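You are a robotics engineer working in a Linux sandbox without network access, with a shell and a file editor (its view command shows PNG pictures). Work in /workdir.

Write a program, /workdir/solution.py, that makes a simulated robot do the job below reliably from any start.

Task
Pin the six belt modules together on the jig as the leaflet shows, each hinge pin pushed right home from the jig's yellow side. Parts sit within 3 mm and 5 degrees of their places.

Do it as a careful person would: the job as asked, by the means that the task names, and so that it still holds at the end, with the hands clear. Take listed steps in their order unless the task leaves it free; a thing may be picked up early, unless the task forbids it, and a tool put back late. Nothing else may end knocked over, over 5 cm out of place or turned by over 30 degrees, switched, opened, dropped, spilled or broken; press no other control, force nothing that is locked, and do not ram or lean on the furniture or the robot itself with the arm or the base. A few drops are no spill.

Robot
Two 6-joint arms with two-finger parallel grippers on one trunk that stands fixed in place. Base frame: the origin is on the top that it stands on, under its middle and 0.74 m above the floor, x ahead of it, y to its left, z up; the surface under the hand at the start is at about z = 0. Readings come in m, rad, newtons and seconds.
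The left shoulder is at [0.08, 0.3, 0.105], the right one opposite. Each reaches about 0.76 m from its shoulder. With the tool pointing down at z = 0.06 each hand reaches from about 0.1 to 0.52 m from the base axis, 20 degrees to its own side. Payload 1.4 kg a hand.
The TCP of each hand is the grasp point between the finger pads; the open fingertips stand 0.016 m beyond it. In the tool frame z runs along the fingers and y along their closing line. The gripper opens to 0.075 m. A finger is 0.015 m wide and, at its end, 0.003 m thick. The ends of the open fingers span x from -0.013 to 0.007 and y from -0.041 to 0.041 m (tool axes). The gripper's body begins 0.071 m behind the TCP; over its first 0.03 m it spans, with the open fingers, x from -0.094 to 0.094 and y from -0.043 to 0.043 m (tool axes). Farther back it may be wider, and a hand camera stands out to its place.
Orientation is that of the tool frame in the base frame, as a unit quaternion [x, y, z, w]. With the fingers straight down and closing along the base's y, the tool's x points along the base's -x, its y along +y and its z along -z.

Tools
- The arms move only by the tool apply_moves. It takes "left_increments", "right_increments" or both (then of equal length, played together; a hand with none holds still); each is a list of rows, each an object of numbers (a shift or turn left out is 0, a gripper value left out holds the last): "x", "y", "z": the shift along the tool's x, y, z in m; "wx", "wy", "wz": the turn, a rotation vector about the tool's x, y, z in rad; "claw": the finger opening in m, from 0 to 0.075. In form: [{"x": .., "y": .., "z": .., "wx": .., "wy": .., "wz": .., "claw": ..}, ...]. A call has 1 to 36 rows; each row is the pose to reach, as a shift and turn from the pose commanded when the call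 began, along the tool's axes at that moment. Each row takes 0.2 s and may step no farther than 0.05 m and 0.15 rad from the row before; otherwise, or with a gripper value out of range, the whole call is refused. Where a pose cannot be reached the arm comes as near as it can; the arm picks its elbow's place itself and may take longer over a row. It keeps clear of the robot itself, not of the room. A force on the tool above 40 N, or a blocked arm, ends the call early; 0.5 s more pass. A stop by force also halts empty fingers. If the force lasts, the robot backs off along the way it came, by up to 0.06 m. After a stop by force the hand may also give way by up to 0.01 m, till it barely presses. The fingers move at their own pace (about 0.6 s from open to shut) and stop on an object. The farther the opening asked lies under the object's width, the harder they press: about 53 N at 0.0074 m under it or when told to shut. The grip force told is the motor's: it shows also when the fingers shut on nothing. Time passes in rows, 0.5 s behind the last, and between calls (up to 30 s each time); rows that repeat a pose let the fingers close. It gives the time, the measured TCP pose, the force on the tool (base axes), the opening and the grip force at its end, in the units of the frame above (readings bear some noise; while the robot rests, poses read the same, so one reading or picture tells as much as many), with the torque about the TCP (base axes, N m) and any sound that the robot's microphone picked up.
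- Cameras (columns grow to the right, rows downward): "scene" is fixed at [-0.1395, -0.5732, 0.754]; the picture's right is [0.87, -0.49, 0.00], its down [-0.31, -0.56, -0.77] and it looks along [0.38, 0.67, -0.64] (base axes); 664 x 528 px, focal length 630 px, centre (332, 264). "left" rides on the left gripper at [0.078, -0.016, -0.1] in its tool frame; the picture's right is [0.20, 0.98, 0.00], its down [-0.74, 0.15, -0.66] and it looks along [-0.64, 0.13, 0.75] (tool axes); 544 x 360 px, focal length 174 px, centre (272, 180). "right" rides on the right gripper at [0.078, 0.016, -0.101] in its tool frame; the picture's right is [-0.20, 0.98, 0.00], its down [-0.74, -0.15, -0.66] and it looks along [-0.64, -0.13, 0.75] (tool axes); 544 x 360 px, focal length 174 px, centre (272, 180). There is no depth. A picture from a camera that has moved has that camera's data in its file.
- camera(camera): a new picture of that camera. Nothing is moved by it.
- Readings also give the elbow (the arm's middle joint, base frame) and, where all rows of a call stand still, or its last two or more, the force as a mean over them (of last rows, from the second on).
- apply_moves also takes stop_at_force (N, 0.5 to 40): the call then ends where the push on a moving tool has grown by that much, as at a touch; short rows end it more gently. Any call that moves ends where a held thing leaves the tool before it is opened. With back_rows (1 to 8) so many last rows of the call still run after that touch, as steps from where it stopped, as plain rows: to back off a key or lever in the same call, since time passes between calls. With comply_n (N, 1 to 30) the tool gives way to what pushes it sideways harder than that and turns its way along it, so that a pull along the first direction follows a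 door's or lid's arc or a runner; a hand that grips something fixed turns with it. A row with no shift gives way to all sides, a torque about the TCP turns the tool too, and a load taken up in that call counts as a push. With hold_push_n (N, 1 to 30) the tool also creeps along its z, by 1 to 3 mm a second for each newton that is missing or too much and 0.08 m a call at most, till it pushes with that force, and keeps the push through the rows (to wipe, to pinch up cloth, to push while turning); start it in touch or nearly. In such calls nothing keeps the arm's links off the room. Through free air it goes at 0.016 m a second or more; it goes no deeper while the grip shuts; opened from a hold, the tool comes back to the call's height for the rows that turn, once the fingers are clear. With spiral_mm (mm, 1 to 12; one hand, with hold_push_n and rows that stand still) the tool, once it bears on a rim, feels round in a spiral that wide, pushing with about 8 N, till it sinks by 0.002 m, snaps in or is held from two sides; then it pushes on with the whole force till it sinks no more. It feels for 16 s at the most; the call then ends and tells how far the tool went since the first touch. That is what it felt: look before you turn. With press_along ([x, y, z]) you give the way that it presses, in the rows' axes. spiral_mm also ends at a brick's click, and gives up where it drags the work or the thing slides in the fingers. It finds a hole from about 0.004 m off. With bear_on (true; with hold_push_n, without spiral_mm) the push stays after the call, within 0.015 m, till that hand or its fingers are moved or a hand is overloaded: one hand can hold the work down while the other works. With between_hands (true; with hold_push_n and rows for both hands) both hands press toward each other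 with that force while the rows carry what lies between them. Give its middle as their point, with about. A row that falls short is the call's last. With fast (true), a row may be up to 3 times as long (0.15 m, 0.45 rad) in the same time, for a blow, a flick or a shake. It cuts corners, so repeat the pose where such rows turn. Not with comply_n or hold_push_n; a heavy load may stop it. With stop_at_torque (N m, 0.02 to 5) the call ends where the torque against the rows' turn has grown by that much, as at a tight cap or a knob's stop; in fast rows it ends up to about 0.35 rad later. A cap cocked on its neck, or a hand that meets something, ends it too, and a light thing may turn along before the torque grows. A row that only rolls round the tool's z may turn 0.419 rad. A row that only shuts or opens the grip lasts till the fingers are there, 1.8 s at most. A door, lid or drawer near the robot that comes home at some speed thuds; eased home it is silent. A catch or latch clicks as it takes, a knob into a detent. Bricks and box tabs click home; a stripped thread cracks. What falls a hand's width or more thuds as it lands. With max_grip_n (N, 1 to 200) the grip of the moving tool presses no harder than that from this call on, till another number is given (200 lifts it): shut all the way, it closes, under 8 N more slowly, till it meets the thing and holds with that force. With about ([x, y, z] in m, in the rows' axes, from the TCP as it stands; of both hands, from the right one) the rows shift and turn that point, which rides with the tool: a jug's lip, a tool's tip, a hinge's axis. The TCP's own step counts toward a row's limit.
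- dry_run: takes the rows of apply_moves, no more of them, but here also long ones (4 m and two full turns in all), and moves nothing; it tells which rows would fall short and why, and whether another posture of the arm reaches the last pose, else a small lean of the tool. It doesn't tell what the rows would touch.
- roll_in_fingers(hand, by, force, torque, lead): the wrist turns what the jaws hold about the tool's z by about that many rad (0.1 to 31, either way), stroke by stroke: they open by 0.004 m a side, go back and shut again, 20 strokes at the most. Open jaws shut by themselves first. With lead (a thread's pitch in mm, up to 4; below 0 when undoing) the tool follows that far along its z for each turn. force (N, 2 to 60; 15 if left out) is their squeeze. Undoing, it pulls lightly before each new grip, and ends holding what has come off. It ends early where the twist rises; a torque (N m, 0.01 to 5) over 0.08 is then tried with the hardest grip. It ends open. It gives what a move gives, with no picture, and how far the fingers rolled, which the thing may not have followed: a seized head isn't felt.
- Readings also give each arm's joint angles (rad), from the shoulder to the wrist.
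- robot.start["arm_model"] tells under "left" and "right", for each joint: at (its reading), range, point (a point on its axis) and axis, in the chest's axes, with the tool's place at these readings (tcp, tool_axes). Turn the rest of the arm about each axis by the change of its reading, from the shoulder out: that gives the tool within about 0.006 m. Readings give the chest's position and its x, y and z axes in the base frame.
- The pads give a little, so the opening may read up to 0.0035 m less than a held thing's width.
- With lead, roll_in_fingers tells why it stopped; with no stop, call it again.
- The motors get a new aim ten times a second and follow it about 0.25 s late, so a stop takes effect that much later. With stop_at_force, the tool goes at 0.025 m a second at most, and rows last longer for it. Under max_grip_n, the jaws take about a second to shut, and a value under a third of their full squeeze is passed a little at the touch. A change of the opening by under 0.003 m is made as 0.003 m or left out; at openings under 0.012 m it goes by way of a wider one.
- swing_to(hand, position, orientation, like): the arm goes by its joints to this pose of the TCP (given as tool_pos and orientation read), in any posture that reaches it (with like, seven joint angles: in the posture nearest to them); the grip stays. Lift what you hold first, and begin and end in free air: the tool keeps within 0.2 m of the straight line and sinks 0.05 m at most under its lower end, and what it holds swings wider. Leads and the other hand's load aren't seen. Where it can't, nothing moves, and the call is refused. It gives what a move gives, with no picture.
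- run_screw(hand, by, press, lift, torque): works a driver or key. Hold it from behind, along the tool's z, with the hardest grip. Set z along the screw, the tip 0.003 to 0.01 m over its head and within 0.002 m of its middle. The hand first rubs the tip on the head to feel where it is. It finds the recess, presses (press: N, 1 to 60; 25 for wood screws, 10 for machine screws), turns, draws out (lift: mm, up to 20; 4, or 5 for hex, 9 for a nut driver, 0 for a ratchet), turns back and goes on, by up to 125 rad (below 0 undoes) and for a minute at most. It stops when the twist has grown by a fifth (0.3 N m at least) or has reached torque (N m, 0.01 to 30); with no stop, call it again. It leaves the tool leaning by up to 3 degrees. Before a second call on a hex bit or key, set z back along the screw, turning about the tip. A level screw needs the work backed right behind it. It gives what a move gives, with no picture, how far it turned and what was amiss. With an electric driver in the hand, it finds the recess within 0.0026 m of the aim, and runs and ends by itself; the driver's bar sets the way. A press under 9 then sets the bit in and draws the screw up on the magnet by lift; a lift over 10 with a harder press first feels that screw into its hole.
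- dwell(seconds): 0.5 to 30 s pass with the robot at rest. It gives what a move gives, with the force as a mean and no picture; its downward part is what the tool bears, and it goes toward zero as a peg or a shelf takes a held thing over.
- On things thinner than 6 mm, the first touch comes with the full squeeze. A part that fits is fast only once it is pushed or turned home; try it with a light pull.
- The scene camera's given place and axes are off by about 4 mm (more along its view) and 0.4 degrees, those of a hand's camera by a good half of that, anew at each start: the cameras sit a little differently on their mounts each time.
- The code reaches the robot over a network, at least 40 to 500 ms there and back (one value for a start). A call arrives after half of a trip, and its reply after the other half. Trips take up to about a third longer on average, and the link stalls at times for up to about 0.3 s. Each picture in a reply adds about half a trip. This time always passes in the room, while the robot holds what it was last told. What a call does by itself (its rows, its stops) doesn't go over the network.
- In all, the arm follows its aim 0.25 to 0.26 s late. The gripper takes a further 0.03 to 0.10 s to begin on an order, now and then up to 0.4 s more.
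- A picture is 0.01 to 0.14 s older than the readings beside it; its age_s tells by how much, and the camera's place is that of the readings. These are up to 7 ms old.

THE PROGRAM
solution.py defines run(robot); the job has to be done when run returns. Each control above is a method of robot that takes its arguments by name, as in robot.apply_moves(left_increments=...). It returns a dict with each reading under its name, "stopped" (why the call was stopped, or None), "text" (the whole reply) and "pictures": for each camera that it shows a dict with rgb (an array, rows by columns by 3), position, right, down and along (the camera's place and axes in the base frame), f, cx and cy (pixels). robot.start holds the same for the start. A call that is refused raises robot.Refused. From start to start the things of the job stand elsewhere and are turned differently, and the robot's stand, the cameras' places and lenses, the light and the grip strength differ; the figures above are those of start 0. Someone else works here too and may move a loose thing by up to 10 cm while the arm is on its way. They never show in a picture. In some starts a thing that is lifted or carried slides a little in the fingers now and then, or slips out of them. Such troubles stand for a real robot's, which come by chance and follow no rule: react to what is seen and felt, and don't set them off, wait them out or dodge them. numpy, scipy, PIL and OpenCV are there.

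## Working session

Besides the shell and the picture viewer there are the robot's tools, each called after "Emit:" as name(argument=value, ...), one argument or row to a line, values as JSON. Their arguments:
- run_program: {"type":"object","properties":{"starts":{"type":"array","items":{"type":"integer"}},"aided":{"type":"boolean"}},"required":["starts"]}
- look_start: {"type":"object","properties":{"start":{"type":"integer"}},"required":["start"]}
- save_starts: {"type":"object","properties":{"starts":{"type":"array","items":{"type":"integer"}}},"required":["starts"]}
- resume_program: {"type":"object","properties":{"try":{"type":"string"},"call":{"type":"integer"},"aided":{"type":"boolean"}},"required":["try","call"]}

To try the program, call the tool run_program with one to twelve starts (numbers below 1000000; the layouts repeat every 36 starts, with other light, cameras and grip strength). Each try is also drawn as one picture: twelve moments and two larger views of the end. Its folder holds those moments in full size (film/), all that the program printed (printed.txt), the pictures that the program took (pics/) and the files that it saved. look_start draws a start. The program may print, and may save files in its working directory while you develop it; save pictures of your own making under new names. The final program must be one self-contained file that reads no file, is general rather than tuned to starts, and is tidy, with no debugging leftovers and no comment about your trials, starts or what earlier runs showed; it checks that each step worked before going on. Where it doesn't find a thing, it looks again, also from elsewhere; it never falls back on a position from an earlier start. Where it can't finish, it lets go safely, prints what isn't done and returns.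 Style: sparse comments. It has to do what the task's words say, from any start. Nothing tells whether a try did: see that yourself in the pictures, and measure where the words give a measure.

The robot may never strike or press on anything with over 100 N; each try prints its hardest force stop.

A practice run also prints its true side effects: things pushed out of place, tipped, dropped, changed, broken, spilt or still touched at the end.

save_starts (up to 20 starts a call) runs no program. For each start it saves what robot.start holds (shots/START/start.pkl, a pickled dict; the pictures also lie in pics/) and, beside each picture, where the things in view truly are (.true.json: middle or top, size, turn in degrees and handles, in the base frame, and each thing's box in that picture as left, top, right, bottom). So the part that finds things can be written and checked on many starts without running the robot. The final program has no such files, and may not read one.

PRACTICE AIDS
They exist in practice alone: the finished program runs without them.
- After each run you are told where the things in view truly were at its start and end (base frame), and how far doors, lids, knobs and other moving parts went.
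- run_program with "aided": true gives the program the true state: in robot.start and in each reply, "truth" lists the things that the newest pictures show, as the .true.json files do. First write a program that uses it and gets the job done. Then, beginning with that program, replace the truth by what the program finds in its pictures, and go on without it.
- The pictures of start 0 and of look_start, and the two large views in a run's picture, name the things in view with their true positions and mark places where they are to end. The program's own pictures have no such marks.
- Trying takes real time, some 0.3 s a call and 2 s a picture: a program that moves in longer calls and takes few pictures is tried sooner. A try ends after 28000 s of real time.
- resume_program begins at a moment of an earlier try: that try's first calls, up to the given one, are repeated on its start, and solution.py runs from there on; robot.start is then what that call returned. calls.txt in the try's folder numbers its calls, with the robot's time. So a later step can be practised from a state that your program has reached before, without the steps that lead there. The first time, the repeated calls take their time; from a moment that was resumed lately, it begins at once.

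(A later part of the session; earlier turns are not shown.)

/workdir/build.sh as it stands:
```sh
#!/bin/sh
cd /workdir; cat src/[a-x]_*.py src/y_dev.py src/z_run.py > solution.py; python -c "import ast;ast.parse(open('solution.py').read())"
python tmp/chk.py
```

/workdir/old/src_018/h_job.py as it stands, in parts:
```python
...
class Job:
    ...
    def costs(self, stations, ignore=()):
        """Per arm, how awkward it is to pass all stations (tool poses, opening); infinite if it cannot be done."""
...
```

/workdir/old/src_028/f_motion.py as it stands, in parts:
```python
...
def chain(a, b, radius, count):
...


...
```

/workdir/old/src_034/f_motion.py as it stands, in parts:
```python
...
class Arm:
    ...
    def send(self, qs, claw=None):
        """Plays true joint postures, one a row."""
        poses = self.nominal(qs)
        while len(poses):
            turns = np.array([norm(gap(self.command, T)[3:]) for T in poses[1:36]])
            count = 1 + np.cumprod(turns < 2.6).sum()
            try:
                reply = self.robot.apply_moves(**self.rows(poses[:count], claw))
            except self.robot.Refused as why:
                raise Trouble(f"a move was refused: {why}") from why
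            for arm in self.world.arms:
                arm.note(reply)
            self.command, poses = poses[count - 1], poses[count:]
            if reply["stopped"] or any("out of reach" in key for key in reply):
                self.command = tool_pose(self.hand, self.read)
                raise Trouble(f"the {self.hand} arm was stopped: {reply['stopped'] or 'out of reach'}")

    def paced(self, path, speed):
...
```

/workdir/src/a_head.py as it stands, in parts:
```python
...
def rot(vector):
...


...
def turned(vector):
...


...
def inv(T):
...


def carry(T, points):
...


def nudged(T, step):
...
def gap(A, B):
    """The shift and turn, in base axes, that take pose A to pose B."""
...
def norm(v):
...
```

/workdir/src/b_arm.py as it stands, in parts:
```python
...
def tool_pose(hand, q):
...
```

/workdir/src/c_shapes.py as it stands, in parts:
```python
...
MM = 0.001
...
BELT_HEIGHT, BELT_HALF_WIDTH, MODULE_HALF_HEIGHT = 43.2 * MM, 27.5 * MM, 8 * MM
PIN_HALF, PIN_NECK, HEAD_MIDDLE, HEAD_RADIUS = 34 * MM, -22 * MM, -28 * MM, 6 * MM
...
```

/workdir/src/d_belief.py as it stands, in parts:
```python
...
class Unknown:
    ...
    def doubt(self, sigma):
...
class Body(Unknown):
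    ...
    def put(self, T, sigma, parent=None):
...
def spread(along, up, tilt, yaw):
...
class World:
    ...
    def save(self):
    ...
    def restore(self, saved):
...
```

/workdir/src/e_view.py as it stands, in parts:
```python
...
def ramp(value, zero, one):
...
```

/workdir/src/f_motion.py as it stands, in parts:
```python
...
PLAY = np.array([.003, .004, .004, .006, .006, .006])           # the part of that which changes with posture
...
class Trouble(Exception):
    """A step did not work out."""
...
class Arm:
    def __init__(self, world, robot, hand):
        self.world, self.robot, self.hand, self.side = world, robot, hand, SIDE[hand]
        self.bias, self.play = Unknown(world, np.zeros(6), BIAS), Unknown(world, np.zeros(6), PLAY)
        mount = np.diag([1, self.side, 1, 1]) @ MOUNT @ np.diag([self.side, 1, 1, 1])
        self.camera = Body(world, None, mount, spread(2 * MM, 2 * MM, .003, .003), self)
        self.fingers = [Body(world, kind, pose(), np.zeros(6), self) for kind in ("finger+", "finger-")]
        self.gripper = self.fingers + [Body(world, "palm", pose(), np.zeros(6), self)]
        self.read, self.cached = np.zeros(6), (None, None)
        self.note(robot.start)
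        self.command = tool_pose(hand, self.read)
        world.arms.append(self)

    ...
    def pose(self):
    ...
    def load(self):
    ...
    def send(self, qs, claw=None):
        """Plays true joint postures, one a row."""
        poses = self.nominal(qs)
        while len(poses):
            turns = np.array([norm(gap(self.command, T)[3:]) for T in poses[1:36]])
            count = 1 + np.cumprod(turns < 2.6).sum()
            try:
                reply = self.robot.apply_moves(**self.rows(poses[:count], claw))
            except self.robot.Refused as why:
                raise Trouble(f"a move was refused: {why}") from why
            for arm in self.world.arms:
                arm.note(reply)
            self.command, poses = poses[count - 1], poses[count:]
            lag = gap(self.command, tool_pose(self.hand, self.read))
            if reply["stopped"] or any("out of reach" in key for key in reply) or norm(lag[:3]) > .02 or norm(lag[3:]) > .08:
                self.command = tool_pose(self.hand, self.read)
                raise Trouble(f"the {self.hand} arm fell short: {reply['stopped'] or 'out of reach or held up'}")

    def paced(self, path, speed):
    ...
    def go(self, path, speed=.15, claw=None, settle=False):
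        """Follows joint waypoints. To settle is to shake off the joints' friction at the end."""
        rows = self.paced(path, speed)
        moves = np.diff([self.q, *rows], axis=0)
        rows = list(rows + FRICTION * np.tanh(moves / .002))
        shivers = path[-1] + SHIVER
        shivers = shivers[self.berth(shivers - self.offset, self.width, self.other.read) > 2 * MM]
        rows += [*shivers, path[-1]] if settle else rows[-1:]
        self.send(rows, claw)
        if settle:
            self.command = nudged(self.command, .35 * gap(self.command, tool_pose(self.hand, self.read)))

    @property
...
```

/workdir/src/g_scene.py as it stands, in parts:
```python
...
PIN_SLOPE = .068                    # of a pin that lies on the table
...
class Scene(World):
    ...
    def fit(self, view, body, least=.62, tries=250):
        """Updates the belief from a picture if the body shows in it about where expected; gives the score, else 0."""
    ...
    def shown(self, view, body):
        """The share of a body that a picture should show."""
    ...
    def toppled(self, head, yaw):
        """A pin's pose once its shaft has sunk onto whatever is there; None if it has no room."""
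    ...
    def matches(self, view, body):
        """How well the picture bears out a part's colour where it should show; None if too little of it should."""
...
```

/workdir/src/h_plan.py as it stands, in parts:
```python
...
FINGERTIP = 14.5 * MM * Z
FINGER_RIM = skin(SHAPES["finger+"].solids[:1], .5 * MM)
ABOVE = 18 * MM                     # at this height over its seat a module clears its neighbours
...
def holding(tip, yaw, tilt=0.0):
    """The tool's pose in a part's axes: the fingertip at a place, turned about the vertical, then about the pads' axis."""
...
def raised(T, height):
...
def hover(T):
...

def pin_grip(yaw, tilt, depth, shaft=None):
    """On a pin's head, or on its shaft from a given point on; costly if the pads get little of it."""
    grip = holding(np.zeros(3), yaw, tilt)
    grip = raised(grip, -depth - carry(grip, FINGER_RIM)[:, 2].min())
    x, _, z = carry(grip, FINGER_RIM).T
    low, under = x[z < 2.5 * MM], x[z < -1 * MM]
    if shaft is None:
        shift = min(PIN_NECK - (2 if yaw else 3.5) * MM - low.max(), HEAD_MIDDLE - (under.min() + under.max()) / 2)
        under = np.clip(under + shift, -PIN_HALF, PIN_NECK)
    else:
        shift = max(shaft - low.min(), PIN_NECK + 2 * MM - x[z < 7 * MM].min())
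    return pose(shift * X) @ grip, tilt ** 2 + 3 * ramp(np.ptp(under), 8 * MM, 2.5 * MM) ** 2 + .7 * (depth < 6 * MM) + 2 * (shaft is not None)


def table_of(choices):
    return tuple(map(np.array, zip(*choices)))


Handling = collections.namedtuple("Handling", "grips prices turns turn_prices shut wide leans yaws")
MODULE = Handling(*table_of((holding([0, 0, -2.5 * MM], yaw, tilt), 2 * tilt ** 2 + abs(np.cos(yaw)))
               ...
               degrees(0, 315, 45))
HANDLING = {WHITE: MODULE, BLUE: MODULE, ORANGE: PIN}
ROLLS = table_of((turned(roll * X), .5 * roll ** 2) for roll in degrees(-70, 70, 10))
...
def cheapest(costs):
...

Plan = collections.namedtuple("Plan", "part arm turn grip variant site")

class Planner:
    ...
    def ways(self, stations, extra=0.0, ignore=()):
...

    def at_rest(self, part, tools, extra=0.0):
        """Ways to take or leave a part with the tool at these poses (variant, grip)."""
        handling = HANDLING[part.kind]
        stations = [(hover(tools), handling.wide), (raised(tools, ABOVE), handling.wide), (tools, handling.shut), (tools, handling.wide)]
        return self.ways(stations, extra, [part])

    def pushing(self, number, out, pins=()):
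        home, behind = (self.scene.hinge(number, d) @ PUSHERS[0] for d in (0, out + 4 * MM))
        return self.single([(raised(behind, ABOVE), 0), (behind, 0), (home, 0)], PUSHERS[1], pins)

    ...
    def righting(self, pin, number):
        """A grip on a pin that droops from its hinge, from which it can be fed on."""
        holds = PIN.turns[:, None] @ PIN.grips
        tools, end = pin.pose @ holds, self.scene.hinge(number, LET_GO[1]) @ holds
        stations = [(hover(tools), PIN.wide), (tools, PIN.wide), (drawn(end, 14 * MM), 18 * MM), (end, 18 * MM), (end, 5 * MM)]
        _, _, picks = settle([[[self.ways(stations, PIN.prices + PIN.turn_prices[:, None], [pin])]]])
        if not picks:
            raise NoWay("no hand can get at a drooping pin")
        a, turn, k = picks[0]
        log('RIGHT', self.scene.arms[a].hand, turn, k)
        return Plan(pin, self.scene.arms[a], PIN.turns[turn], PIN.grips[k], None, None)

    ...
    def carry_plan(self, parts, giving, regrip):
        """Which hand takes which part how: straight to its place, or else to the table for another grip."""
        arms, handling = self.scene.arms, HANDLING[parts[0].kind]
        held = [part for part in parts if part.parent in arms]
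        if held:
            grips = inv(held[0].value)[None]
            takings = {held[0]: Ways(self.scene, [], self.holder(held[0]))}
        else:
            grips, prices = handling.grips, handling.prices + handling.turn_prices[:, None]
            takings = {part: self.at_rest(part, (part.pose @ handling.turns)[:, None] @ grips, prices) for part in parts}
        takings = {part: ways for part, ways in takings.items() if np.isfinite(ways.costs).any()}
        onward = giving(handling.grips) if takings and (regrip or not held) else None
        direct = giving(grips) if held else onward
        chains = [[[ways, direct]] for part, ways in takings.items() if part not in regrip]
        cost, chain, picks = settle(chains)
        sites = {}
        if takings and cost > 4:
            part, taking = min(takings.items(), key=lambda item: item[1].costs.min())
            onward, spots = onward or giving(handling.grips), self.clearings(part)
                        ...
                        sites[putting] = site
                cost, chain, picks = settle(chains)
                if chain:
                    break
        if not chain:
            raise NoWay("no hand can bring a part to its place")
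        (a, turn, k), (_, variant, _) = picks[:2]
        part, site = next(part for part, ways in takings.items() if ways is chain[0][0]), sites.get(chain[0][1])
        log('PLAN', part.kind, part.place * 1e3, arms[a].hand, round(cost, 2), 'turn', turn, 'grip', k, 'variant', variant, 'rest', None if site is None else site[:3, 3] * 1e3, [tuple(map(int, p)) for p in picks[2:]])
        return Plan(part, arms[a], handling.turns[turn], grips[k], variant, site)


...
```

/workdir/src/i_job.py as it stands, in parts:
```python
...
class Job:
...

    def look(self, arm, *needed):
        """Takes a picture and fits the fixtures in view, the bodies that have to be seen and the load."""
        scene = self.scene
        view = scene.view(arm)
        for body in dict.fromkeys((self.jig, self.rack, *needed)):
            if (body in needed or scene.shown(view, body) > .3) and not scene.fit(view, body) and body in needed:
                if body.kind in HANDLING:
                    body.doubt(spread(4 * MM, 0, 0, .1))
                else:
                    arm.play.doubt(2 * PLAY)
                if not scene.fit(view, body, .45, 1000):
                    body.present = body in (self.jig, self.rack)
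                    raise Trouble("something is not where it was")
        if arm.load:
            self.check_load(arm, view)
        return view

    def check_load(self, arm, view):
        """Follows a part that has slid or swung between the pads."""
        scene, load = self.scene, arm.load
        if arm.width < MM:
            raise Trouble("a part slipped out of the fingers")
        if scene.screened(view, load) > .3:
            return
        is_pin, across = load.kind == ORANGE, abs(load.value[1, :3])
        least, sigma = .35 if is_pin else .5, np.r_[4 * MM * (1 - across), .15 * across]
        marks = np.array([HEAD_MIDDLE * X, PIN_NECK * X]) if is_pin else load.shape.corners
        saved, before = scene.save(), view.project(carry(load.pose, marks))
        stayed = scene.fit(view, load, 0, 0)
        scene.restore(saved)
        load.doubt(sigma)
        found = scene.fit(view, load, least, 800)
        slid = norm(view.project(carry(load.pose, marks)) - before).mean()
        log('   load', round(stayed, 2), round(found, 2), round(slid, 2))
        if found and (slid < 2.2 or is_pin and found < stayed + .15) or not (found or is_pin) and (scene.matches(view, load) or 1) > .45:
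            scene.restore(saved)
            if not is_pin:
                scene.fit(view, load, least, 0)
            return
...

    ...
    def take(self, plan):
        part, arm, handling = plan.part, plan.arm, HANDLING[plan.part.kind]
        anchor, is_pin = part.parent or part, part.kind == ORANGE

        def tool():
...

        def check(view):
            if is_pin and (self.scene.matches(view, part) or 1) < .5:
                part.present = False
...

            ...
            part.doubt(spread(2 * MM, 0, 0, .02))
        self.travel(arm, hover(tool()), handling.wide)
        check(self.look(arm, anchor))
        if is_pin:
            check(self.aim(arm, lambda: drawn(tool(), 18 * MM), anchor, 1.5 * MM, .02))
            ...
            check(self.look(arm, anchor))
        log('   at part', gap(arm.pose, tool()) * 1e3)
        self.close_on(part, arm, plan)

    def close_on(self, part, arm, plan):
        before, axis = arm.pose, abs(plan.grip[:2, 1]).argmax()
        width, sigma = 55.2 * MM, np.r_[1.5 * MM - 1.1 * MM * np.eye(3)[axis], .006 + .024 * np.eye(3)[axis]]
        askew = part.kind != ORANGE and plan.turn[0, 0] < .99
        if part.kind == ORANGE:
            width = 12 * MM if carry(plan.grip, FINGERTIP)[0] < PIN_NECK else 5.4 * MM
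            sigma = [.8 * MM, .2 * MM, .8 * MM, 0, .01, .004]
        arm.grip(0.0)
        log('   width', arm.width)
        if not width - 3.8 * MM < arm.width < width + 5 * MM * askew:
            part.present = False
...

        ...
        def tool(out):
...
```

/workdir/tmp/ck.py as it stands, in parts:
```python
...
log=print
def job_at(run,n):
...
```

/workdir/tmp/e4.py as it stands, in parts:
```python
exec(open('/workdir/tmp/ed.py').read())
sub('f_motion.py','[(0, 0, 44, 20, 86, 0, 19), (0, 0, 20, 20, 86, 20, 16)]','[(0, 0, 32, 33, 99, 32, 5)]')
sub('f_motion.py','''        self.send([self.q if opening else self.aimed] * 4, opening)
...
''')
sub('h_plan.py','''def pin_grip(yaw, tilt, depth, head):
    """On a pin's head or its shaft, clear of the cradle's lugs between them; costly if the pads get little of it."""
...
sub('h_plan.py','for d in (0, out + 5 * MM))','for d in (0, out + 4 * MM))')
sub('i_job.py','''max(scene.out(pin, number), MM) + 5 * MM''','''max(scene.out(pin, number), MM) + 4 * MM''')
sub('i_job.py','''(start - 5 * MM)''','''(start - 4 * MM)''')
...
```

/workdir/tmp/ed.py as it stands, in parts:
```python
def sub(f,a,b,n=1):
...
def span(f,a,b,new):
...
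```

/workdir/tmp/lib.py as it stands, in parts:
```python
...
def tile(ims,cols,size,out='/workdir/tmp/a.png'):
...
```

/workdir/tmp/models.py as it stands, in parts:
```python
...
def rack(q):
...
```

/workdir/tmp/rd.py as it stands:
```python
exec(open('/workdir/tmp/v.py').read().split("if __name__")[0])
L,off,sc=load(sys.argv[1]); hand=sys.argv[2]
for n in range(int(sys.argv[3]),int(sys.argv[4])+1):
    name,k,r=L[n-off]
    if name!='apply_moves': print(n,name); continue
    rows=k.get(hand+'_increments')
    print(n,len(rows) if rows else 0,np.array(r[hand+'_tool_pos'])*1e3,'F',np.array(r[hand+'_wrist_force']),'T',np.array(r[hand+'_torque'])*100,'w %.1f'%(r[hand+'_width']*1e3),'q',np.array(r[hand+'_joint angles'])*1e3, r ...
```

View /workdir/tmp/b.png

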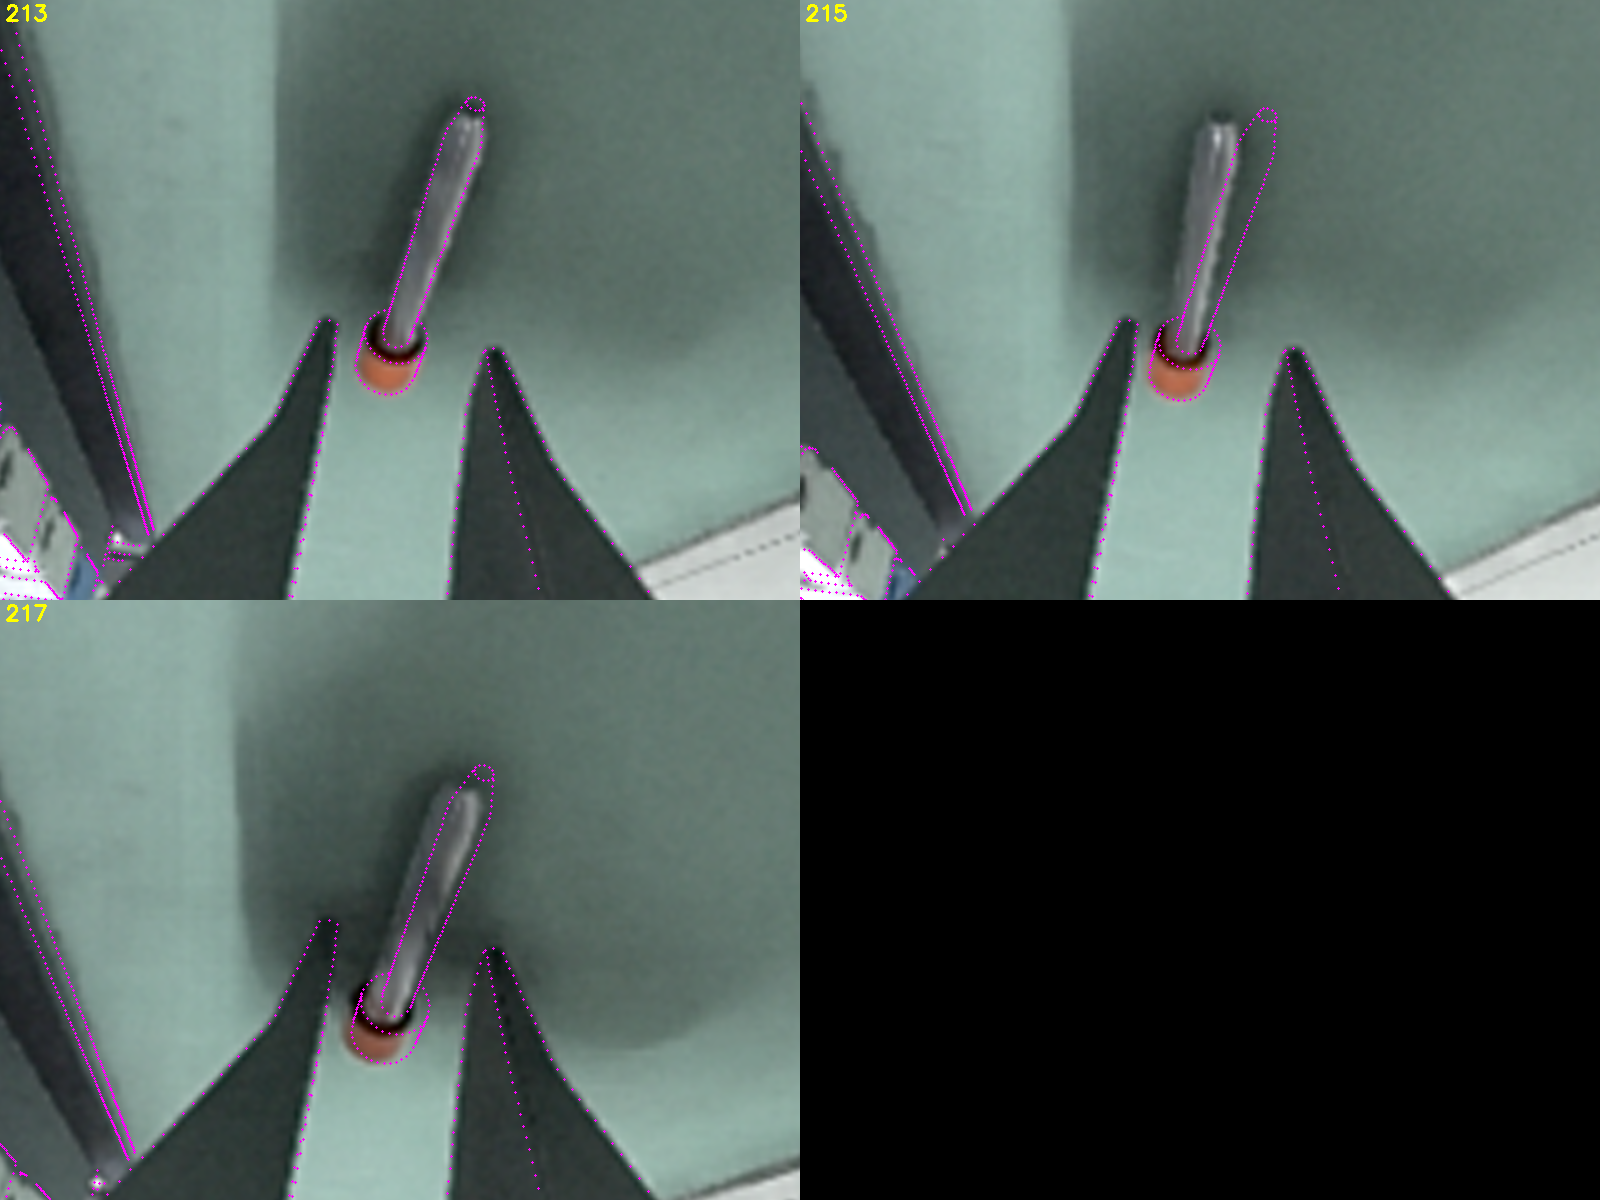

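View /workdir/tmp/a.png

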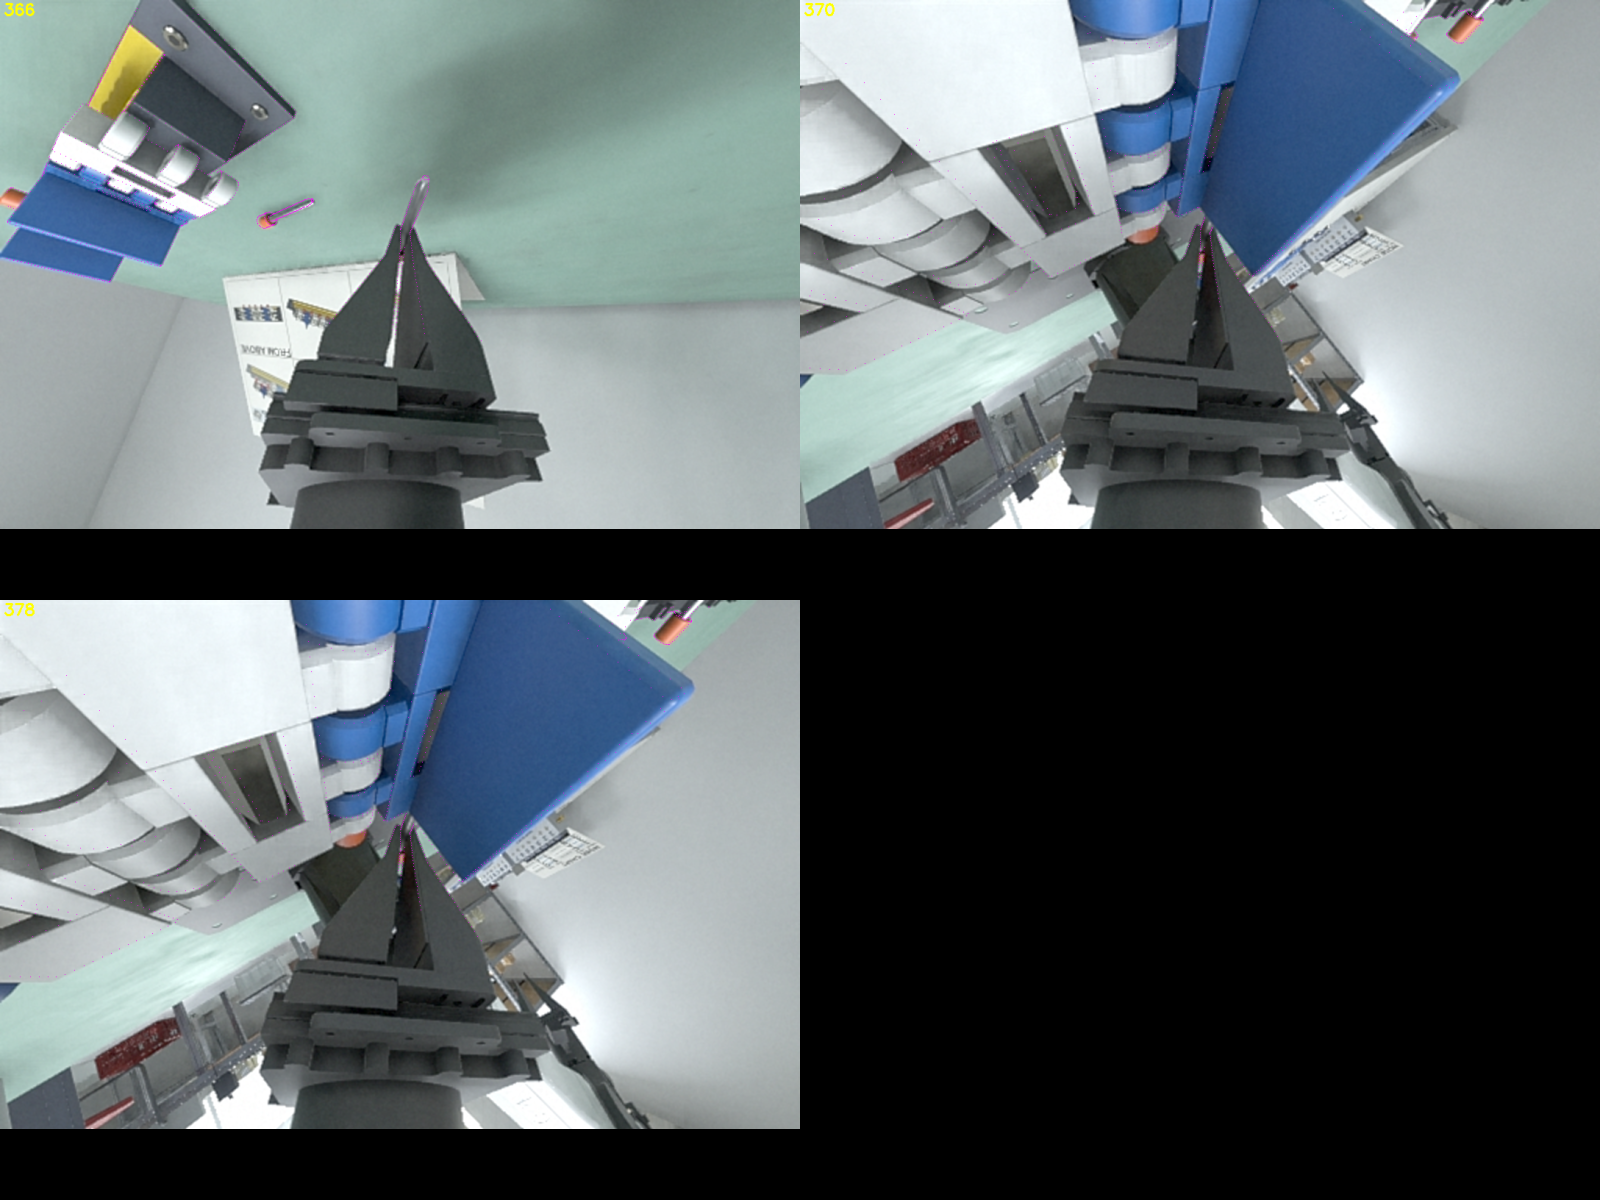

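```bash
cd /workdir && export OMP_NUM_THREADS=1 && python tmp/rd.py 036_start307 left 510 535 | cut -c1-170;  grep -B3 -A22 "PUSH 0 left" runs/036_start288/log.txt | grep -v "\[.*\] \(jig\|rack\)" | cut -c1-140 | head -24
```

```text
510 4 [ 162.9 -233.3   89.9] F [ 1.  -1.3  1.5] T [2. 0. 0.] w 0.0 q [1358.  815.    0.  855. 1101. 1754. 1384.] 
511 20 [ 135.  -238.3   69.4] F [-1.9  9.2 -3.6] T [-4. -3. -2.] w 0.0 q [1412.  843.    0.  885.  922. 1471. -119.] 
512 camera
513 14 [ 134.7 -239.6   55.8] F [-0.2  1.  -0.6] T [-4. -3.  0.] w 0.0 q [1412.  841.    0.  942.  862. 1470. -122.] 
514 camera
515 2 [ 137.6 -239.4   55.6] F [-0.2 -0.9  0.6] T [3. 2. 1.] w 0.0 q [1407.  843.    0.  941.  862. 1470. -126.] 
516 2 [ 141.  -237.5   54.7] F [-0.7 -0.7 -1.2] T [-2. -3.  7.] w 0.0 q [1398.  829.    0.  969.  845. 1456. -140.] 
517 2 [ 145.2 -238.    60.1] F [ 0.1 -3.7  1.6] T [ 0.  4. -1.] w 0.0 q [1389.  840.    0.  930.  873. 1456. -141.] 
518 2 [ 147.2 -238.6   57. ] F [-1.4 -1.7  1.8] T [ 3. -3.  1.] w 0.0 q [1386.  843.    0.  937.  864. 1454. -145.] 
519 2 [ 148.3 -238.4   57.3] F [-2.8  2.1 -0.4] T [-2.  0.  2.] w 0.0 q [1382.  848.    0.  923.  874. 1447. -150.] 
520 2 [ 149.2 -238.3   57.4] F [-2.7 -1.1  0.6] T [-3.  2.  0.] w 0.0 q [1375.  852.    0.  918.  880. 1426. -157.] 
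521 2 [ 151.  -237.8   58.2] F [-2.6  2.7 -0.2] T [-4.  7.  0.] w 0.0 q [1368.  855.    0.  908.  890. 1414. -171.] 
522 2 [ 153.  -238.8   59.1] F [-3.2  1.4  0.8] T [ 1.  6. -2.] w 0.0 q [1365.  867.    0.  883.  906. 1408. -173.] 
523 6 [ 171.5 -234.9   96.6] F [-1.5  3.6 -0.8] T [1. 0. 1.] w 0.0 q [1342.  883.    0.  705. 1058. 1447. -180.] 
524 3 [ 154.  -239.5   63.2] F [ 1.8 -6.7  1.3] T [ 8.  1. -6.] w 0.0 q [1393.  866.    0.  869.  915. 1517. -134.] 
525 5 [ 153.8 -233.1  103.3] F [-1.5  5.2 -2.5] T [-3.  5. -5.] w 0.0 q [1391.  840.    0.  757. 1038. 1518. -136.] 
526 3 [ 135.6 -237.7   76.6] F [ 0.5 -2.2 -0.2] T [ 6. -2.  0.] w 0.0 q [1412.  831.    0.  880.  930. 1478. -124.] 
527 camera
528 14 [ 133.9 -238.3   60.5] F [ 0.1  1.5 -1.3] T [-4. -3. -2.] w 0.0 q [1415.  813.    0.  977.  841. 1478. -120.] 
529 camera
530 13 [ 133.  -238.1   58.8] F [-0.1  2.1 -1.4] T [-1.  0. -1.] w 0.0 q [1417.  820.    0.  972.  845. 1477. -120.] 
531 camera
532 13 [ 134.6 -238.5   58. ] F [-0.9  2.1 -1.2] T [-1.  0.  1.] w 0.0 q [1414.  824.    0.  967.  848. 1471. -122.] 
533 camera
534 13 [ 135.7 -238.3   55.5] F [-0.4  2.6 -1.4] T [-4. -3.  4.] w 0.0 q [1410.  838.    0.  951.  860. 1471. -126.] 
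535 camera
      [193] 4 FAIL s0.00 e0.00 c0.50 n0 
   pin out 33.8865652406741 None [ 0.1 -0.  -2.5]
PUSH 0 left 7.28 lean -30 roll -30 yaw 90
   miss [-0.1  0.1 -1.1  1.5  0.3  1.4]
   pushed [  5.2   0.   -2.3   2.3 -22.4  12.1]
      [214] 4 ok s0.79 e0.79 c0.79 n76 
   pin out 4.5981616623679 0.91001946 [-0.  -0.5 -0.3]
TROUBLE pin 1 is not home a pin does not go home
CHECKPOINT pin 1 is not home 214
PUSH 0 right 0.84 lean 10 roll 45 yaw 90
   miss [-1.4 -0.9  0.6  1.3  2.9  5.4]
   miss [1.3 0.3 0.6 3.2 1.5 0.9]
   miss [ 0.6  0.1  1.1  1.1 -1.1 -1.6]
   pushed [ 0.3  0.7 -0.3  3.3  0.3 -1.8]
      [233] 4 ok s0.75 e0.66 c0.85 n51 
   pin out -1.991574373574334 0.9716763 [ 0.  -0.2 -0.4]
CHECKPOINT pin 2 is not home 233
```

```bash
cd /workdir && export OMP_NUM_THREADS=1 && cat > tmp/e1.py <<'E'
exec(open('/workdir/tmp/ed.py').read())
# lag guard only in go
sub('f_motion.py','''            lag = gap(self.command, tool_pose(self.hand, self.read))
            if reply["stopped"] or any("out of reach" in key for key in reply) or norm(lag[:3]) > .02 or norm(lag[3:]) > .08:
                self.command = tool_pose(self.hand, self.read)
                raise Trouble(f"the {self.hand} arm fell short: {reply['stopped'] or 'out of reach or held up'}")
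''','''            if reply["stopped"] or any("out of reach" in key for key in reply):
                self.command = tool_pose(self.hand, self.read)
                raise Trouble(f"the {self.hand} arm fell short: {reply['stopped'] or 'out of reach'}")
''')
sub('f_motion.py','''        if settle:
            self.command = nudged(self.command, .35 * gap(self.command, tool_pose(self.hand, self.read)))
''','''        lag, lagged = gap(self.command, tool_pose(self.hand, self.read)), self.lagging
        self.lagging = norm(lag[:3]) > .02 or norm(lag[3:]) > .08
        if self.lagging:
            self.command = nudged(self.command, lagged * lag)
            raise Trouble(f"the {self.hand} arm is held up")
        self.command = nudged(self.command, .35 * settle * lag)
''')
sub('f_motion.py','''        self.command = tool_pose(hand, self.read)
        world.arms''','''        self.command, self.lagging = tool_pose(hand, self.read), False
        world.arms''')
# grips
span('h_plan.py','def pin_grip','def table_of','''def pin_grip(yaw, tilt, depth, shaft=None):
    """On a pin's head, or on its shaft from a given point on; costly if the pads get little of it."""
    grip = holding(np.zeros(3), yaw, tilt)
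    grip = raised(grip, -depth - carry(grip, FINGER_RIM)[:, 2].min())
    x, _, z = carry(grip, FINGER_RIM).T
    low, under = x[z < 2.5 * MM], x[z < -1 * MM]
    if shaft is None:
        shift = min(PIN_NECK - (2 if yaw else 3.5) * MM - low.max(), HEAD_MIDDLE - (under.min() + under.max()) / 2)
        under = np.clip(under + shift, -PIN_HALF, PIN_NECK)
    else:
        shift = max(shaft - low.min(), PIN_NECK + 2 * MM - x[z < 7 * MM].min())
    price = tilt ** 2 + 3 * ramp(np.ptp(under), 8 * MM, 2.5 * MM) ** 2 + .7 * (depth < 6 * MM) + 2 * (shaft is not None)
    return pose(shift * X) @ grip, price, 12 * MM if shaft is None else 5.4 * MM


''')
span('h_plan.py','Handling = ','HANDLING = ','''# Grips with their prices and widths, turns of the part under the hand, openings to come with, and ways to be laid down.
Handling = collections.namedtuple("Handling", "grips prices widths turns turn_prices openings leans yaws")
MODULE = Handling(*table_of((holding([0, 0, -2.5 * MM], yaw, tilt), 2 * tilt ** 2 + abs(np.cos(yaw)), 55.2 * MM)
                            for yaw in degrees(0, 270, 90) for tilt in degrees(-48, 48, 6)),
                  *table_of((turned(yaw * Z), 3 * bool(yaw)) for yaw in degrees(-12, 12, 12)),
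                  [71 * MM], pose(MODULE_HALF_HEIGHT * Z)[None], degrees(0, 300, 60))
PIN = Handling(*table_of(pin_grip(yaw, tilt, *where) for where in ([7.5 * MM], [5 * MM], [6 * MM, -11 * MM], [3.8 * MM, -16 * MM])
                         for yaw, most in ((0, 24), (np.pi, 40)) for tilt in degrees(-40, most, 8)),
               *table_of((turned(roll * X), 1.5 * roll ** 2 + 9 * roll ** 4) for roll in degrees(-60, 60, 20)),
               [24 * MM, 18 * MM, 13 * MM],
               np.array([pose([PIN_HALF, 0, 2.2 * MM], rot((PIN_SLOPE + lean) * Y)) @ pose(-PIN_HALF * X) for lean in degrees(0, 60, 20)]),
               degrees(0, 315, 45))
''')
sub('h_plan.py','"part arm turn grip variant site"','"part arm opening turn grip width variant site"')
span('h_plan.py','    def at_rest','    def pushing','''    def at_rest(self, part, tools, extra=0.0, opening=None):
        """Ways to take or leave a part with the tool at these poses (variant, grip)."""
        handling = HANDLING[part.kind]
        wide, shut = opening or handling.openings[0], handling.widths.max() - MM
        return self.ways([(hover(tools), wide), (raised(tools, ABOVE), wide), (tools, shut), (tools, wide)], extra, [part])

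    def taking(self, part):
        """Ways to pick a part up; in a tight place, with a narrower opening and off its middle."""
        handling, found = HANDLING[part.kind], []
        for tight, opening in enumerate(handling.openings):
            asides = np.array([0, 2.2, -2.2][:3 if tight else 1]) * MM
            turns = np.concatenate([handling.turns @ pose(aside * Y) for aside in asides])
            play = (opening - handling.widths) / 2 - np.repeat(abs(asides), len(handling.turns))[:, None]
            prices = handling.prices + np.tile(handling.turn_prices, len(asides))[:, None] + 2 * tight + 2 * ramp(play, 3 * MM, MM)
            found.append(self.at_rest(part, (part.pose @ turns)[:, None] @ handling.grips, np.where(play > MM, prices, np.inf), opening))
            if part.parent or found[-1].costs.min() < 4:
                break
        return min(found, key=lambda ways: ways.costs.min())

''')
sub('h_plan.py','''(hover(tools), PIN.wide), (tools, PIN.wide),''','''(hover(tools), wide), (tools, wide),''')
sub('h_plan.py','''        holds = PIN.turns[:, None] @ PIN.grips
''','''        holds, wide = PIN.turns[:, None] @ PIN.grips, PIN.openings[0]
''')
sub('h_plan.py','Plan(pin, self.scene.arms[a], PIN.turns[turn], PIN.grips[k], None, None)','Plan(pin, self.scene.arms[a], wide, PIN.turns[turn], PIN.grips[k], PIN.widths[k], None, None)')
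sub('h_plan.py','''            grips, prices = handling.grips, handling.prices + handling.turn_prices[:, None]
            takings = {part: self.at_rest(part, (part.pose @ handling.turns)[:, None] @ grips, prices) for part in parts}
''','''            grips, takings = handling.grips, {part: self.taking(part) for part in parts}
''')
sub('h_plan.py','''        return Plan(part, arms[a], handling.turns[turn], grips[k], variant, site)
''','''        if held:
            return Plan(part, arms[a], None, None, None, None, variant, site)
        tools, opening = chain[0][0].stations[-1]
        return Plan(part, arms[a], opening, inv(part.pose) @ tools[turn, k] @ inv(grips[k]), grips[k], handling.widths[k], variant, site)
''')
sub('h_plan.py',"'turn', turn, 'grip', k,","'turn', turn, 'grip', k, 'open', chain[0][0].stations and chain[0][0].stations[-1][1],")
span('i_job.py','    def look(self','    def check_load','''    def look(self, arm, needed=None):
        """Takes a picture and fits the fixtures in view, a body that has to be seen and the load."""
        scene = self.scene
        view = scene.view(arm)
        for body in dict.fromkeys((self.jig, self.rack, needed)):
            if body is needed is not None:
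                self.follow(view, body)
            elif body and scene.shown(view, body) > .3:
                scene.fit(view, body)
        if arm.load:
            self.check_load(arm, view)
        return view

    def follow(self, view, body):
        """Fits a body that has to be seen; a poor fit is tried again with more doubt."""
        scene, prior = self.scene, self.scene.save()
        score = scene.fit(view, body, .45)
        if score < .62:
            first = scene.save()
            scene.restore(prior)
            if body.kind in HANDLING:
                body.doubt(spread(4 * MM, 0, 0, .1))
            else:
                view.camera.parent.play.doubt(2 * PLAY)
            if not scene.fit(view, body, max(.45, score + .06), 1000):
                scene.restore(first)
                if not score:
                    body.present = body.kind not in HANDLING
                    raise Trouble("something is not where it was")

''')
sub('i_job.py','''        part, arm, handling = plan.part, plan.arm, HANDLING[plan.part.kind]
        anchor''','''        part, arm = plan.part, plan.arm
        anchor''')
sub('i_job.py','if is_pin and (self.scene.matches(view, part) or 1) < .5:','if part.parent and (self.scene.matches(view, part) or 1) < .5:')
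sub('i_job.py','hover(tool()), handling.wide)','hover(tool()), plan.opening)')
sub('i_job.py','''            check(self.look(arm, anchor))
        log('   at part\'''','''            view = self.look(arm, part.parent)
            check(view)
            if not part.parent:
                self.scene.fit(view, part, .5)
        log('   at part\'''')
sub('i_job.py','''        width, sigma = 55.2 * MM, np.r_[''','''        sigma = np.r_[''')
sub('i_job.py','''            width = 12 * MM if carry(plan.grip, FINGERTIP)[0] < PIN_NECK else 5.4 * MM
''','')
sub('i_job.py','if not width - 3.8 * MM < arm.width < width + 5 * MM * askew:','if not -3.8 * MM < arm.width - plan.width < 5 * MM * askew:')
E
python tmp/e1.py && ./build.sh && cat tmp/ck.py tmp/p2.py; ls runs/036_start294/ck*; python tmp/p2.py 036_start294 381 2>&1 | tail
```

```text
"""offline job from a checkpoint, with a robot that accepts every dry run"""
exec(open('/workdir/tmp/lib.py').read())
exec(open('/workdir/src/y_dev.py').read().split('_view = Scene.view')[0])
log=print
def job_at(run,n):
    L=pickle.load(open(f'/workdir/runs/{run}/log.pkl','rb'))
    class R:
        Refused=KeyError; start=unpack(L[0][2])
        def dry_run(**k): return {'text':'ok'}
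        def apply_moves(**k): raise End()
    job=Job(R); set_state(job.scene,pickle.load(open(f'/workdir/runs/{run}/ck_{n}.pkl','rb'))[1])
    def go(arm,path,*a,**k): arm.assume(path[-1]-(arm.q-arm.read),arm.width); arm.latest=arm.read,arm.width; arm.command=tool_pose(arm.hand,arm.read)
    Arm.go=go
    return job
exec(open('/workdir/tmp/ck.py').read())
import sys,time
run=sys.argv[1]
_settle=settle
def settle(chains,patience=80):
    r=_settle(chains,patience)
    if r[1] and len(r[1][0])>1:
        for ways,way in zip(sum(r[1],[]),r[2]):
            arm=ways.scene.arms[way[0]]
            if not ways.stations: continue
            qs=np.array([joints_for(arm.hand,t[way[1:]]) for t,_ in ways.stations])
            print('   ',arm.hand,tuple(map(int,way)),round(ways.costs[way],2),'slack',np.round(slack(qs-arm.bias.value).min(),2),np.round(qs[-1]*100),'room',np.array([arm.room(q[None],w,alone=True,ignore=ways.scene.pins)[:,0] for q,(_,w) in zip(qs,ways.stations)]).min(0)*1e3)
    return r
for n in sys.argv[2:]:
    job=job_at(run,n); t=time.time()
    name,step,number=[s for s in job.todo() if s[1]][0]
    job.take=job.feed_pin=job.seat_module=job.push_pin=job.set_down=lambda *a: (_ for _ in ()).throw(End())
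    try: step(number)
    except End: pass
    except Trouble as w: print('T',w)
    print(n,name,round(time.time()-t,1))
runs/036_start294/ck_112.pkl
runs/036_start294/ck_128.pkl
runs/036_start294/ck_148.pkl
runs/036_start294/ck_173.pkl
runs/036_start294/ck_18.pkl
runs/036_start294/ck_221.pkl
runs/036_start294/ck_271.pkl
runs/036_start294/ck_316.pkl
runs/036_start294/ck_332.pkl
runs/036_start294/ck_36.pkl
runs/036_start294/ck_383.pkl
runs/036_start294/ck_63.pkl
runs/036_start294/ck_88.pkl
Traceback (most recent call last):
  File "/workdir/tmp/p2.py", line 15, in <module>
    job=job_at(run,n); t=time.time()
  File "<string>", line 11, in job_at
FileNotFoundError: [Errno 2] No such file or directory: '/workdir/runs/036_start294/ck_381.pkl'
```

```bash
cd /workdir && export OMP_NUM_THREADS=1 && python tmp/p2.py 036_start294 383 2>&1 | tail; cat > tmp/q12.py <<'E'
exec(open('/workdir/tmp/ck.py').read())
job=job_at('036_start294',383); sc=job.scene
pin=next(p for p in sc.pins if p.parent is None); rng=np.random.default_rng(int(sys.argv[1])); log=lambda *a:None
things=[(sc.rack.shape,sc.rack.pose)]
n=ok=0
while n<45:
    pin.present=False
    x,y=rng.uniform(-.045,.04),rng.uniform(-.1,.1); yaw=rng.uniform(-np.pi,np.pi)
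    inside=-.0118<x<.0113
    if not inside and -.03<x<.033: continue
    head=carry(sc.rack.pose,[x,y,.0105 if inside else .006])
    T=sc.toppled(head,yaw)
    if T is None or abs(T[2,0])>.6 or (not inside and T[2,0]<0): continue
    pin.put(T,np.zeros(6)); n+=1; t=time.time()
    w=job.planner.taking(pin); c=w.costs.min(); ok+=np.isfinite(c)
    print('x %.0f yaw %.0f up %.2f'%(x*1e3,np.degrees(yaw),T[2,0]),'open',w.stations[0][1],'cost %.1f'%c,tuple(map(int,cheapest(w.costs)[1])),'t %.1f'%(time.time()-t),flush=True)
print(ok,n)
E
python tmp/q12.py 0 > tmp/o1.txt & python tmp/q12.py 1 > tmp/o2.txt; wait; cat tmp/o1.txt tmp/o2.txt | sort -k2,2n
```

```text
    right (1, 3, 16) 2.51 slack 0.1 [-102.   65.  142.  120.  151.   41.] room [ 56.6   1.8 132.3]
    right (1, 7, 16) 0.02 slack 0.19 [ 129.  -31.  246.   91.  184. -185.] room [56.3 24.  34.4]
PLAN 4 [ 264.  -555.3    8.3] right 2.53 turn 3 grip 16 open 0.018000000000000002 variant 7 rest None []
383 pin 1 is not home 9.2
x -45 yaw -28 up 0.46 open 0.024 cost 7.5 (1, 5, 63) t 0.6
x -43 yaw 14 up 0.56 open 0.024 cost 1.6 (1, 3, 31) t 0.1
x -42 yaw 41 up 0.46 open 0.024 cost 1.1 (1, 3, 31) t 0.1
x -42 yaw 63 up 0.31 open 0.024 cost 1.0 (1, 3, 32) t 0.1
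x -40 yaw -25 up 0.56 open 0.024 cost inf (0, 0, 0) t 0.6
x -40 yaw 22 up 0.56 open 0.024 cost 1.4 (1, 3, 30) t 0.1
x -37 yaw 92 up 0.02 open 0.018000000000000002 cost 4.7 (1, 10, 75) t 1.0
x -34 yaw -79 up 0.35 open 0.018000000000000002 cost 18.5 (1, 13, 48) t 0.7
x -34 yaw 53 up 0.56 open 0.024 cost inf (0, 0, 0) t 0.6
x -33 yaw 78 up 0.39 open 0.024 cost 17.4 (1, 0, 50) t 0.4
x -11 yaw -80 up -0.08 open 0.013000000000000001 cost 9.1 (1, 10, 65) t 0.6
x -11 yaw 22 up 0.26 open 0.024 cost 3.0 (1, 2, 43) t 0.2
x -10 yaw -61 up 0.16 open 0.018000000000000002 cost 4.1 (1, 17, 44) t 1.0
x -10 yaw 46 up 0.20 open 0.024 cost 4.4 (1, 2, 66) t 1.1
x -10 yaw 76 up -0.08 open 0.018000000000000002 cost 5.4 (1, 17, 72) t 0.9
x -9 yaw -16 up 0.30 open 0.024 cost 3.1 (1, 4, 64) t 0.1
x -8 yaw -0 up 0.31 open 0.024 cost 2.9 (1, 3, 63) t 0.1
x -8 yaw -0 up 0.31 open 0.024 cost 3.3 (1, 3, 65) t 0.2
x -8 yaw -124 up 0.46 open 0.024 cost 2.7 (1, 3, 51) t 0.1
x -7 yaw -8 up 0.31 open 0.024 cost 3.1 (1, 3, 63) t 0.1
x -6 yaw -35 up 0.28 open 0.024 cost 3.2 (1, 4, 63) t 0.1
x -6 yaw 104 up 0.30 open 0.024 cost 7.8 (1, 5, 50) t 0.5
x -5 yaw -124 up 0.33 open 0.024 cost inf (0, 0, 0) t 0.8
x -5 yaw 51 up 0.24 open 0.024 cost 3.9 (1, 2, 64) t 0.1
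x -5 yaw 65 up -0.10 open 0.018000000000000002 cost 5.2 (1, 10, 63) t 1.2
x -4 yaw -149 up 0.46 open 0.018000000000000002 cost 3.8 (1, 3, 30) t 0.4
x -4 yaw -42 up 0.28 open 0.024 cost 3.8 (1, 4, 63) t 0.1
x -4 yaw 134 up 0.37 open 0.024 cost 2.4 (1, 3, 29) t 0.1
x -4 yaw 37 up 0.31 open 0.024 cost 3.5 (1, 2, 63) t 0.1
x -3 yaw -132 up 0.41 open 0.018000000000000002 cost 3.4 (1, 3, 30) t 0.4
x -3 yaw -77 up -0.08 open 0.018000000000000002 cost 4.9 (1, 17, 65) t 0.9
x -3 yaw 103 up 0.14 open 0.018000000000000002 cost 3.4 (1, 3, 31) t 0.3
x -3 yaw 27 up 0.35 open 0.024 cost 3.6 (1, 2, 63) t 0.1
x -3 yaw 99 up -0.06 open 0.024 cost 2.6 (1, 3, 44) t 0.1
x -2 yaw -102 up -0.08 open 0.024 cost 2.8 (1, 3, 22) t 0.1
x -2 yaw -74 up -0.08 open 0.018000000000000002 cost 5.2 (1, 17, 63) t 0.7
x -2 yaw 91 up -0.08 open 0.018000000000000002 cost 2.9 (1, 3, 35) t 0.4
x -1 yaw -128 up 0.31 open 0.018000000000000002 cost 3.8 (1, 3, 29) t 0.5
x -1 yaw -165 up 0.44 open 0.018000000000000002 cost 5.0 (1, 10, 51) t 0.7
x -1 yaw -77 up -0.08 open 0.018000000000000002 cost 5.1 (1, 17, 63) t 0.7
x -1 yaw 15 up 0.37 open 0.024 cost inf (0, 0, 0) t 0.7
x -1 yaw 44 up 0.31 open 0.018000000000000002 cost 6.6 (1, 10, 77) t 1.0
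x -1 yaw 9 up 0.37 open 0.018000000000000002 cost 6.0 (1, 17, 57) t 0.9
x -0 yaw 100 up -0.08 open 0.018000000000000002 cost 2.8 (1, 3, 35) t 0.4
x 0 yaw -5 up 0.44 open 0.013000000000000001 cost 9.3 (1, 17, 64) t 0.9
x 0 yaw 138 up 0.41 open 0.024 cost 3.6 (1, 4, 72) t 0.1
x 0 yaw 179 up 0.41 open 0.024 cost 1.3 (1, 3, 30) t 0.1
x 1 yaw -106 up -0.08 open 0.018000000000000002 cost 4.0 (1, 3, 34) t 0.5
x 1 yaw 155 up 0.56 open 0.024 cost 3.7 (1, 3, 71) t 0.1
x 2 yaw -133 up 0.26 open 0.024 cost inf (0, 0, 0) t 0.8
x 2 yaw -179 up 0.56 open 0.024 cost 4.2 (1, 3, 69) t 0.5
x 2 yaw 77 up -0.08 open 0.018000000000000002 cost 3.2 (1, 3, 35) t 0.3
x 3 yaw -109 up -0.08 open 0.018000000000000002 cost 5.3 (1, 10, 63) t 0.9
x 3 yaw -93 up -0.08 open 0.018000000000000002 cost 3.5 (1, 3, 4) t 0.3
x 3 yaw 163 up 0.37 open 0.024 cost 4.7 (1, 4, 69) t 0.4
x 4 yaw -39 up 0.44 open 0.024 cost inf (0, 0, 0) t 0.7
x 4 yaw 166 up 0.35 open 0.024 cost 4.7 (1, 4, 70) t 0.5
x 4 yaw 171 up 0.37 open 0.024 cost 4.7 (1, 3, 69) t 0.4
x 4 yaw 62 up 0.30 open 0.024 cost 6.3 (1, 1, 50) t 0.9
x 4 yaw 9 up 0.46 open 0.024 cost 2.4 (1, 3, 55) t 0.1
x 4 yaw 98 up -0.08 open 0.024 cost 3.8 (1, 3, 73) t 0.1
x 5 yaw -128 up 0.33 open 0.024 cost 4.1 (1, 2, 68) t 1.1
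x 5 yaw 122 up 0.26 open 0.018000000000000002 cost 5.2 (1, 17, 72) t 0.5
x 5 yaw 82 up -0.12 open 0.013000000000000001 cost 8.7 (1, 10, 63) t 1.0
x 6 yaw -39 up 0.46 open 0.018000000000000002 cost 5.6 (1, 9, 44) t 0.8
x 6 yaw -85 up -0.08 open 0.013000000000000001 cost 8.9 (1, 17, 64) t 0.5
x 6 yaw 47 up 0.46 open 0.024 cost 2.7 (1, 3, 53) t 0.1
x 7 yaw -133 up 0.24 open 0.018000000000000002 cost 5.3 (1, 10, 64) t 1.1
x 7 yaw -138 up 0.35 open 0.018000000000000002 cost 5.0 (1, 10, 63) t 1.1
x 7 yaw -144 up 0.26 open 0.018000000000000002 cost 6.1 (1, 10, 69) t 0.9
x 7 yaw 179 up 0.31 open 0.024 cost 3.4 (1, 3, 72) t 0.1
x 8 yaw -167 up 0.46 open 0.024 cost 3.8 (1, 3, 72) t 0.1
x 9 yaw -103 up -0.08 open 0.018000000000000002 cost 5.9 (1, 17, 66) t 0.8
x 9 yaw -121 up 0.26 open 0.024 cost 3.4 (1, 3, 64) t 0.1
x 9 yaw -165 up 0.30 open 0.024 cost 4.1 (1, 3, 71) t 0.8
x 9 yaw -168 up 0.30 open 0.024 cost 3.6 (1, 2, 71) t 0.1
x 9 yaw 63 up 0.43 open 0.024 cost 3.0 (1, 3, 54) t 0.1
x 10 yaw -168 up 0.26 open 0.024 cost 3.4 (1, 3, 72) t 0.1
x 10 yaw 73 up 0.37 open 0.024 cost 3.2 (1, 2, 51) t 0.1
x 10 yaw 76 up 0.30 open 0.018000000000000002 cost 5.7 (1, 16, 50) t 0.7
x 11 yaw -157 up 0.26 open 0.024 cost 3.5 (1, 2, 72) t 0.1
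x 34 yaw 117 up 0.46 open 0.024 cost inf (0, 0, 0) t 0.4
x 35 yaw -121 up 0.51 open 0.024 cost inf (0, 0, 0) t 0.8
x 35 yaw 131 up 0.56 open 0.024 cost inf (0, 0, 0) t 0.2
x 37 yaw 121 up 0.46 open 0.018000000000000002 cost 4.4 (1, 3, 29) t 0.4
x 38 yaw 105 up 0.24 open 0.013000000000000001 cost 10.0 (1, 18, 70) t 0.6
x 39 yaw 118 up 0.35 open 0.018000000000000002 cost 3.3 (1, 3, 31) t 0.2
x 39 yaw 119 up 0.39 open 0.018000000000000002 cost 3.4 (1, 3, 31) t 0.2
x 40 yaw -114 up 0.31 open 0.018000000000000002 cost 3.3 (1, 3, 31) t 0.4
x 40 yaw 126 up 0.41 open 0.024 cost 1.8 (1, 3, 30) t 0.1
38 45
43 45
```

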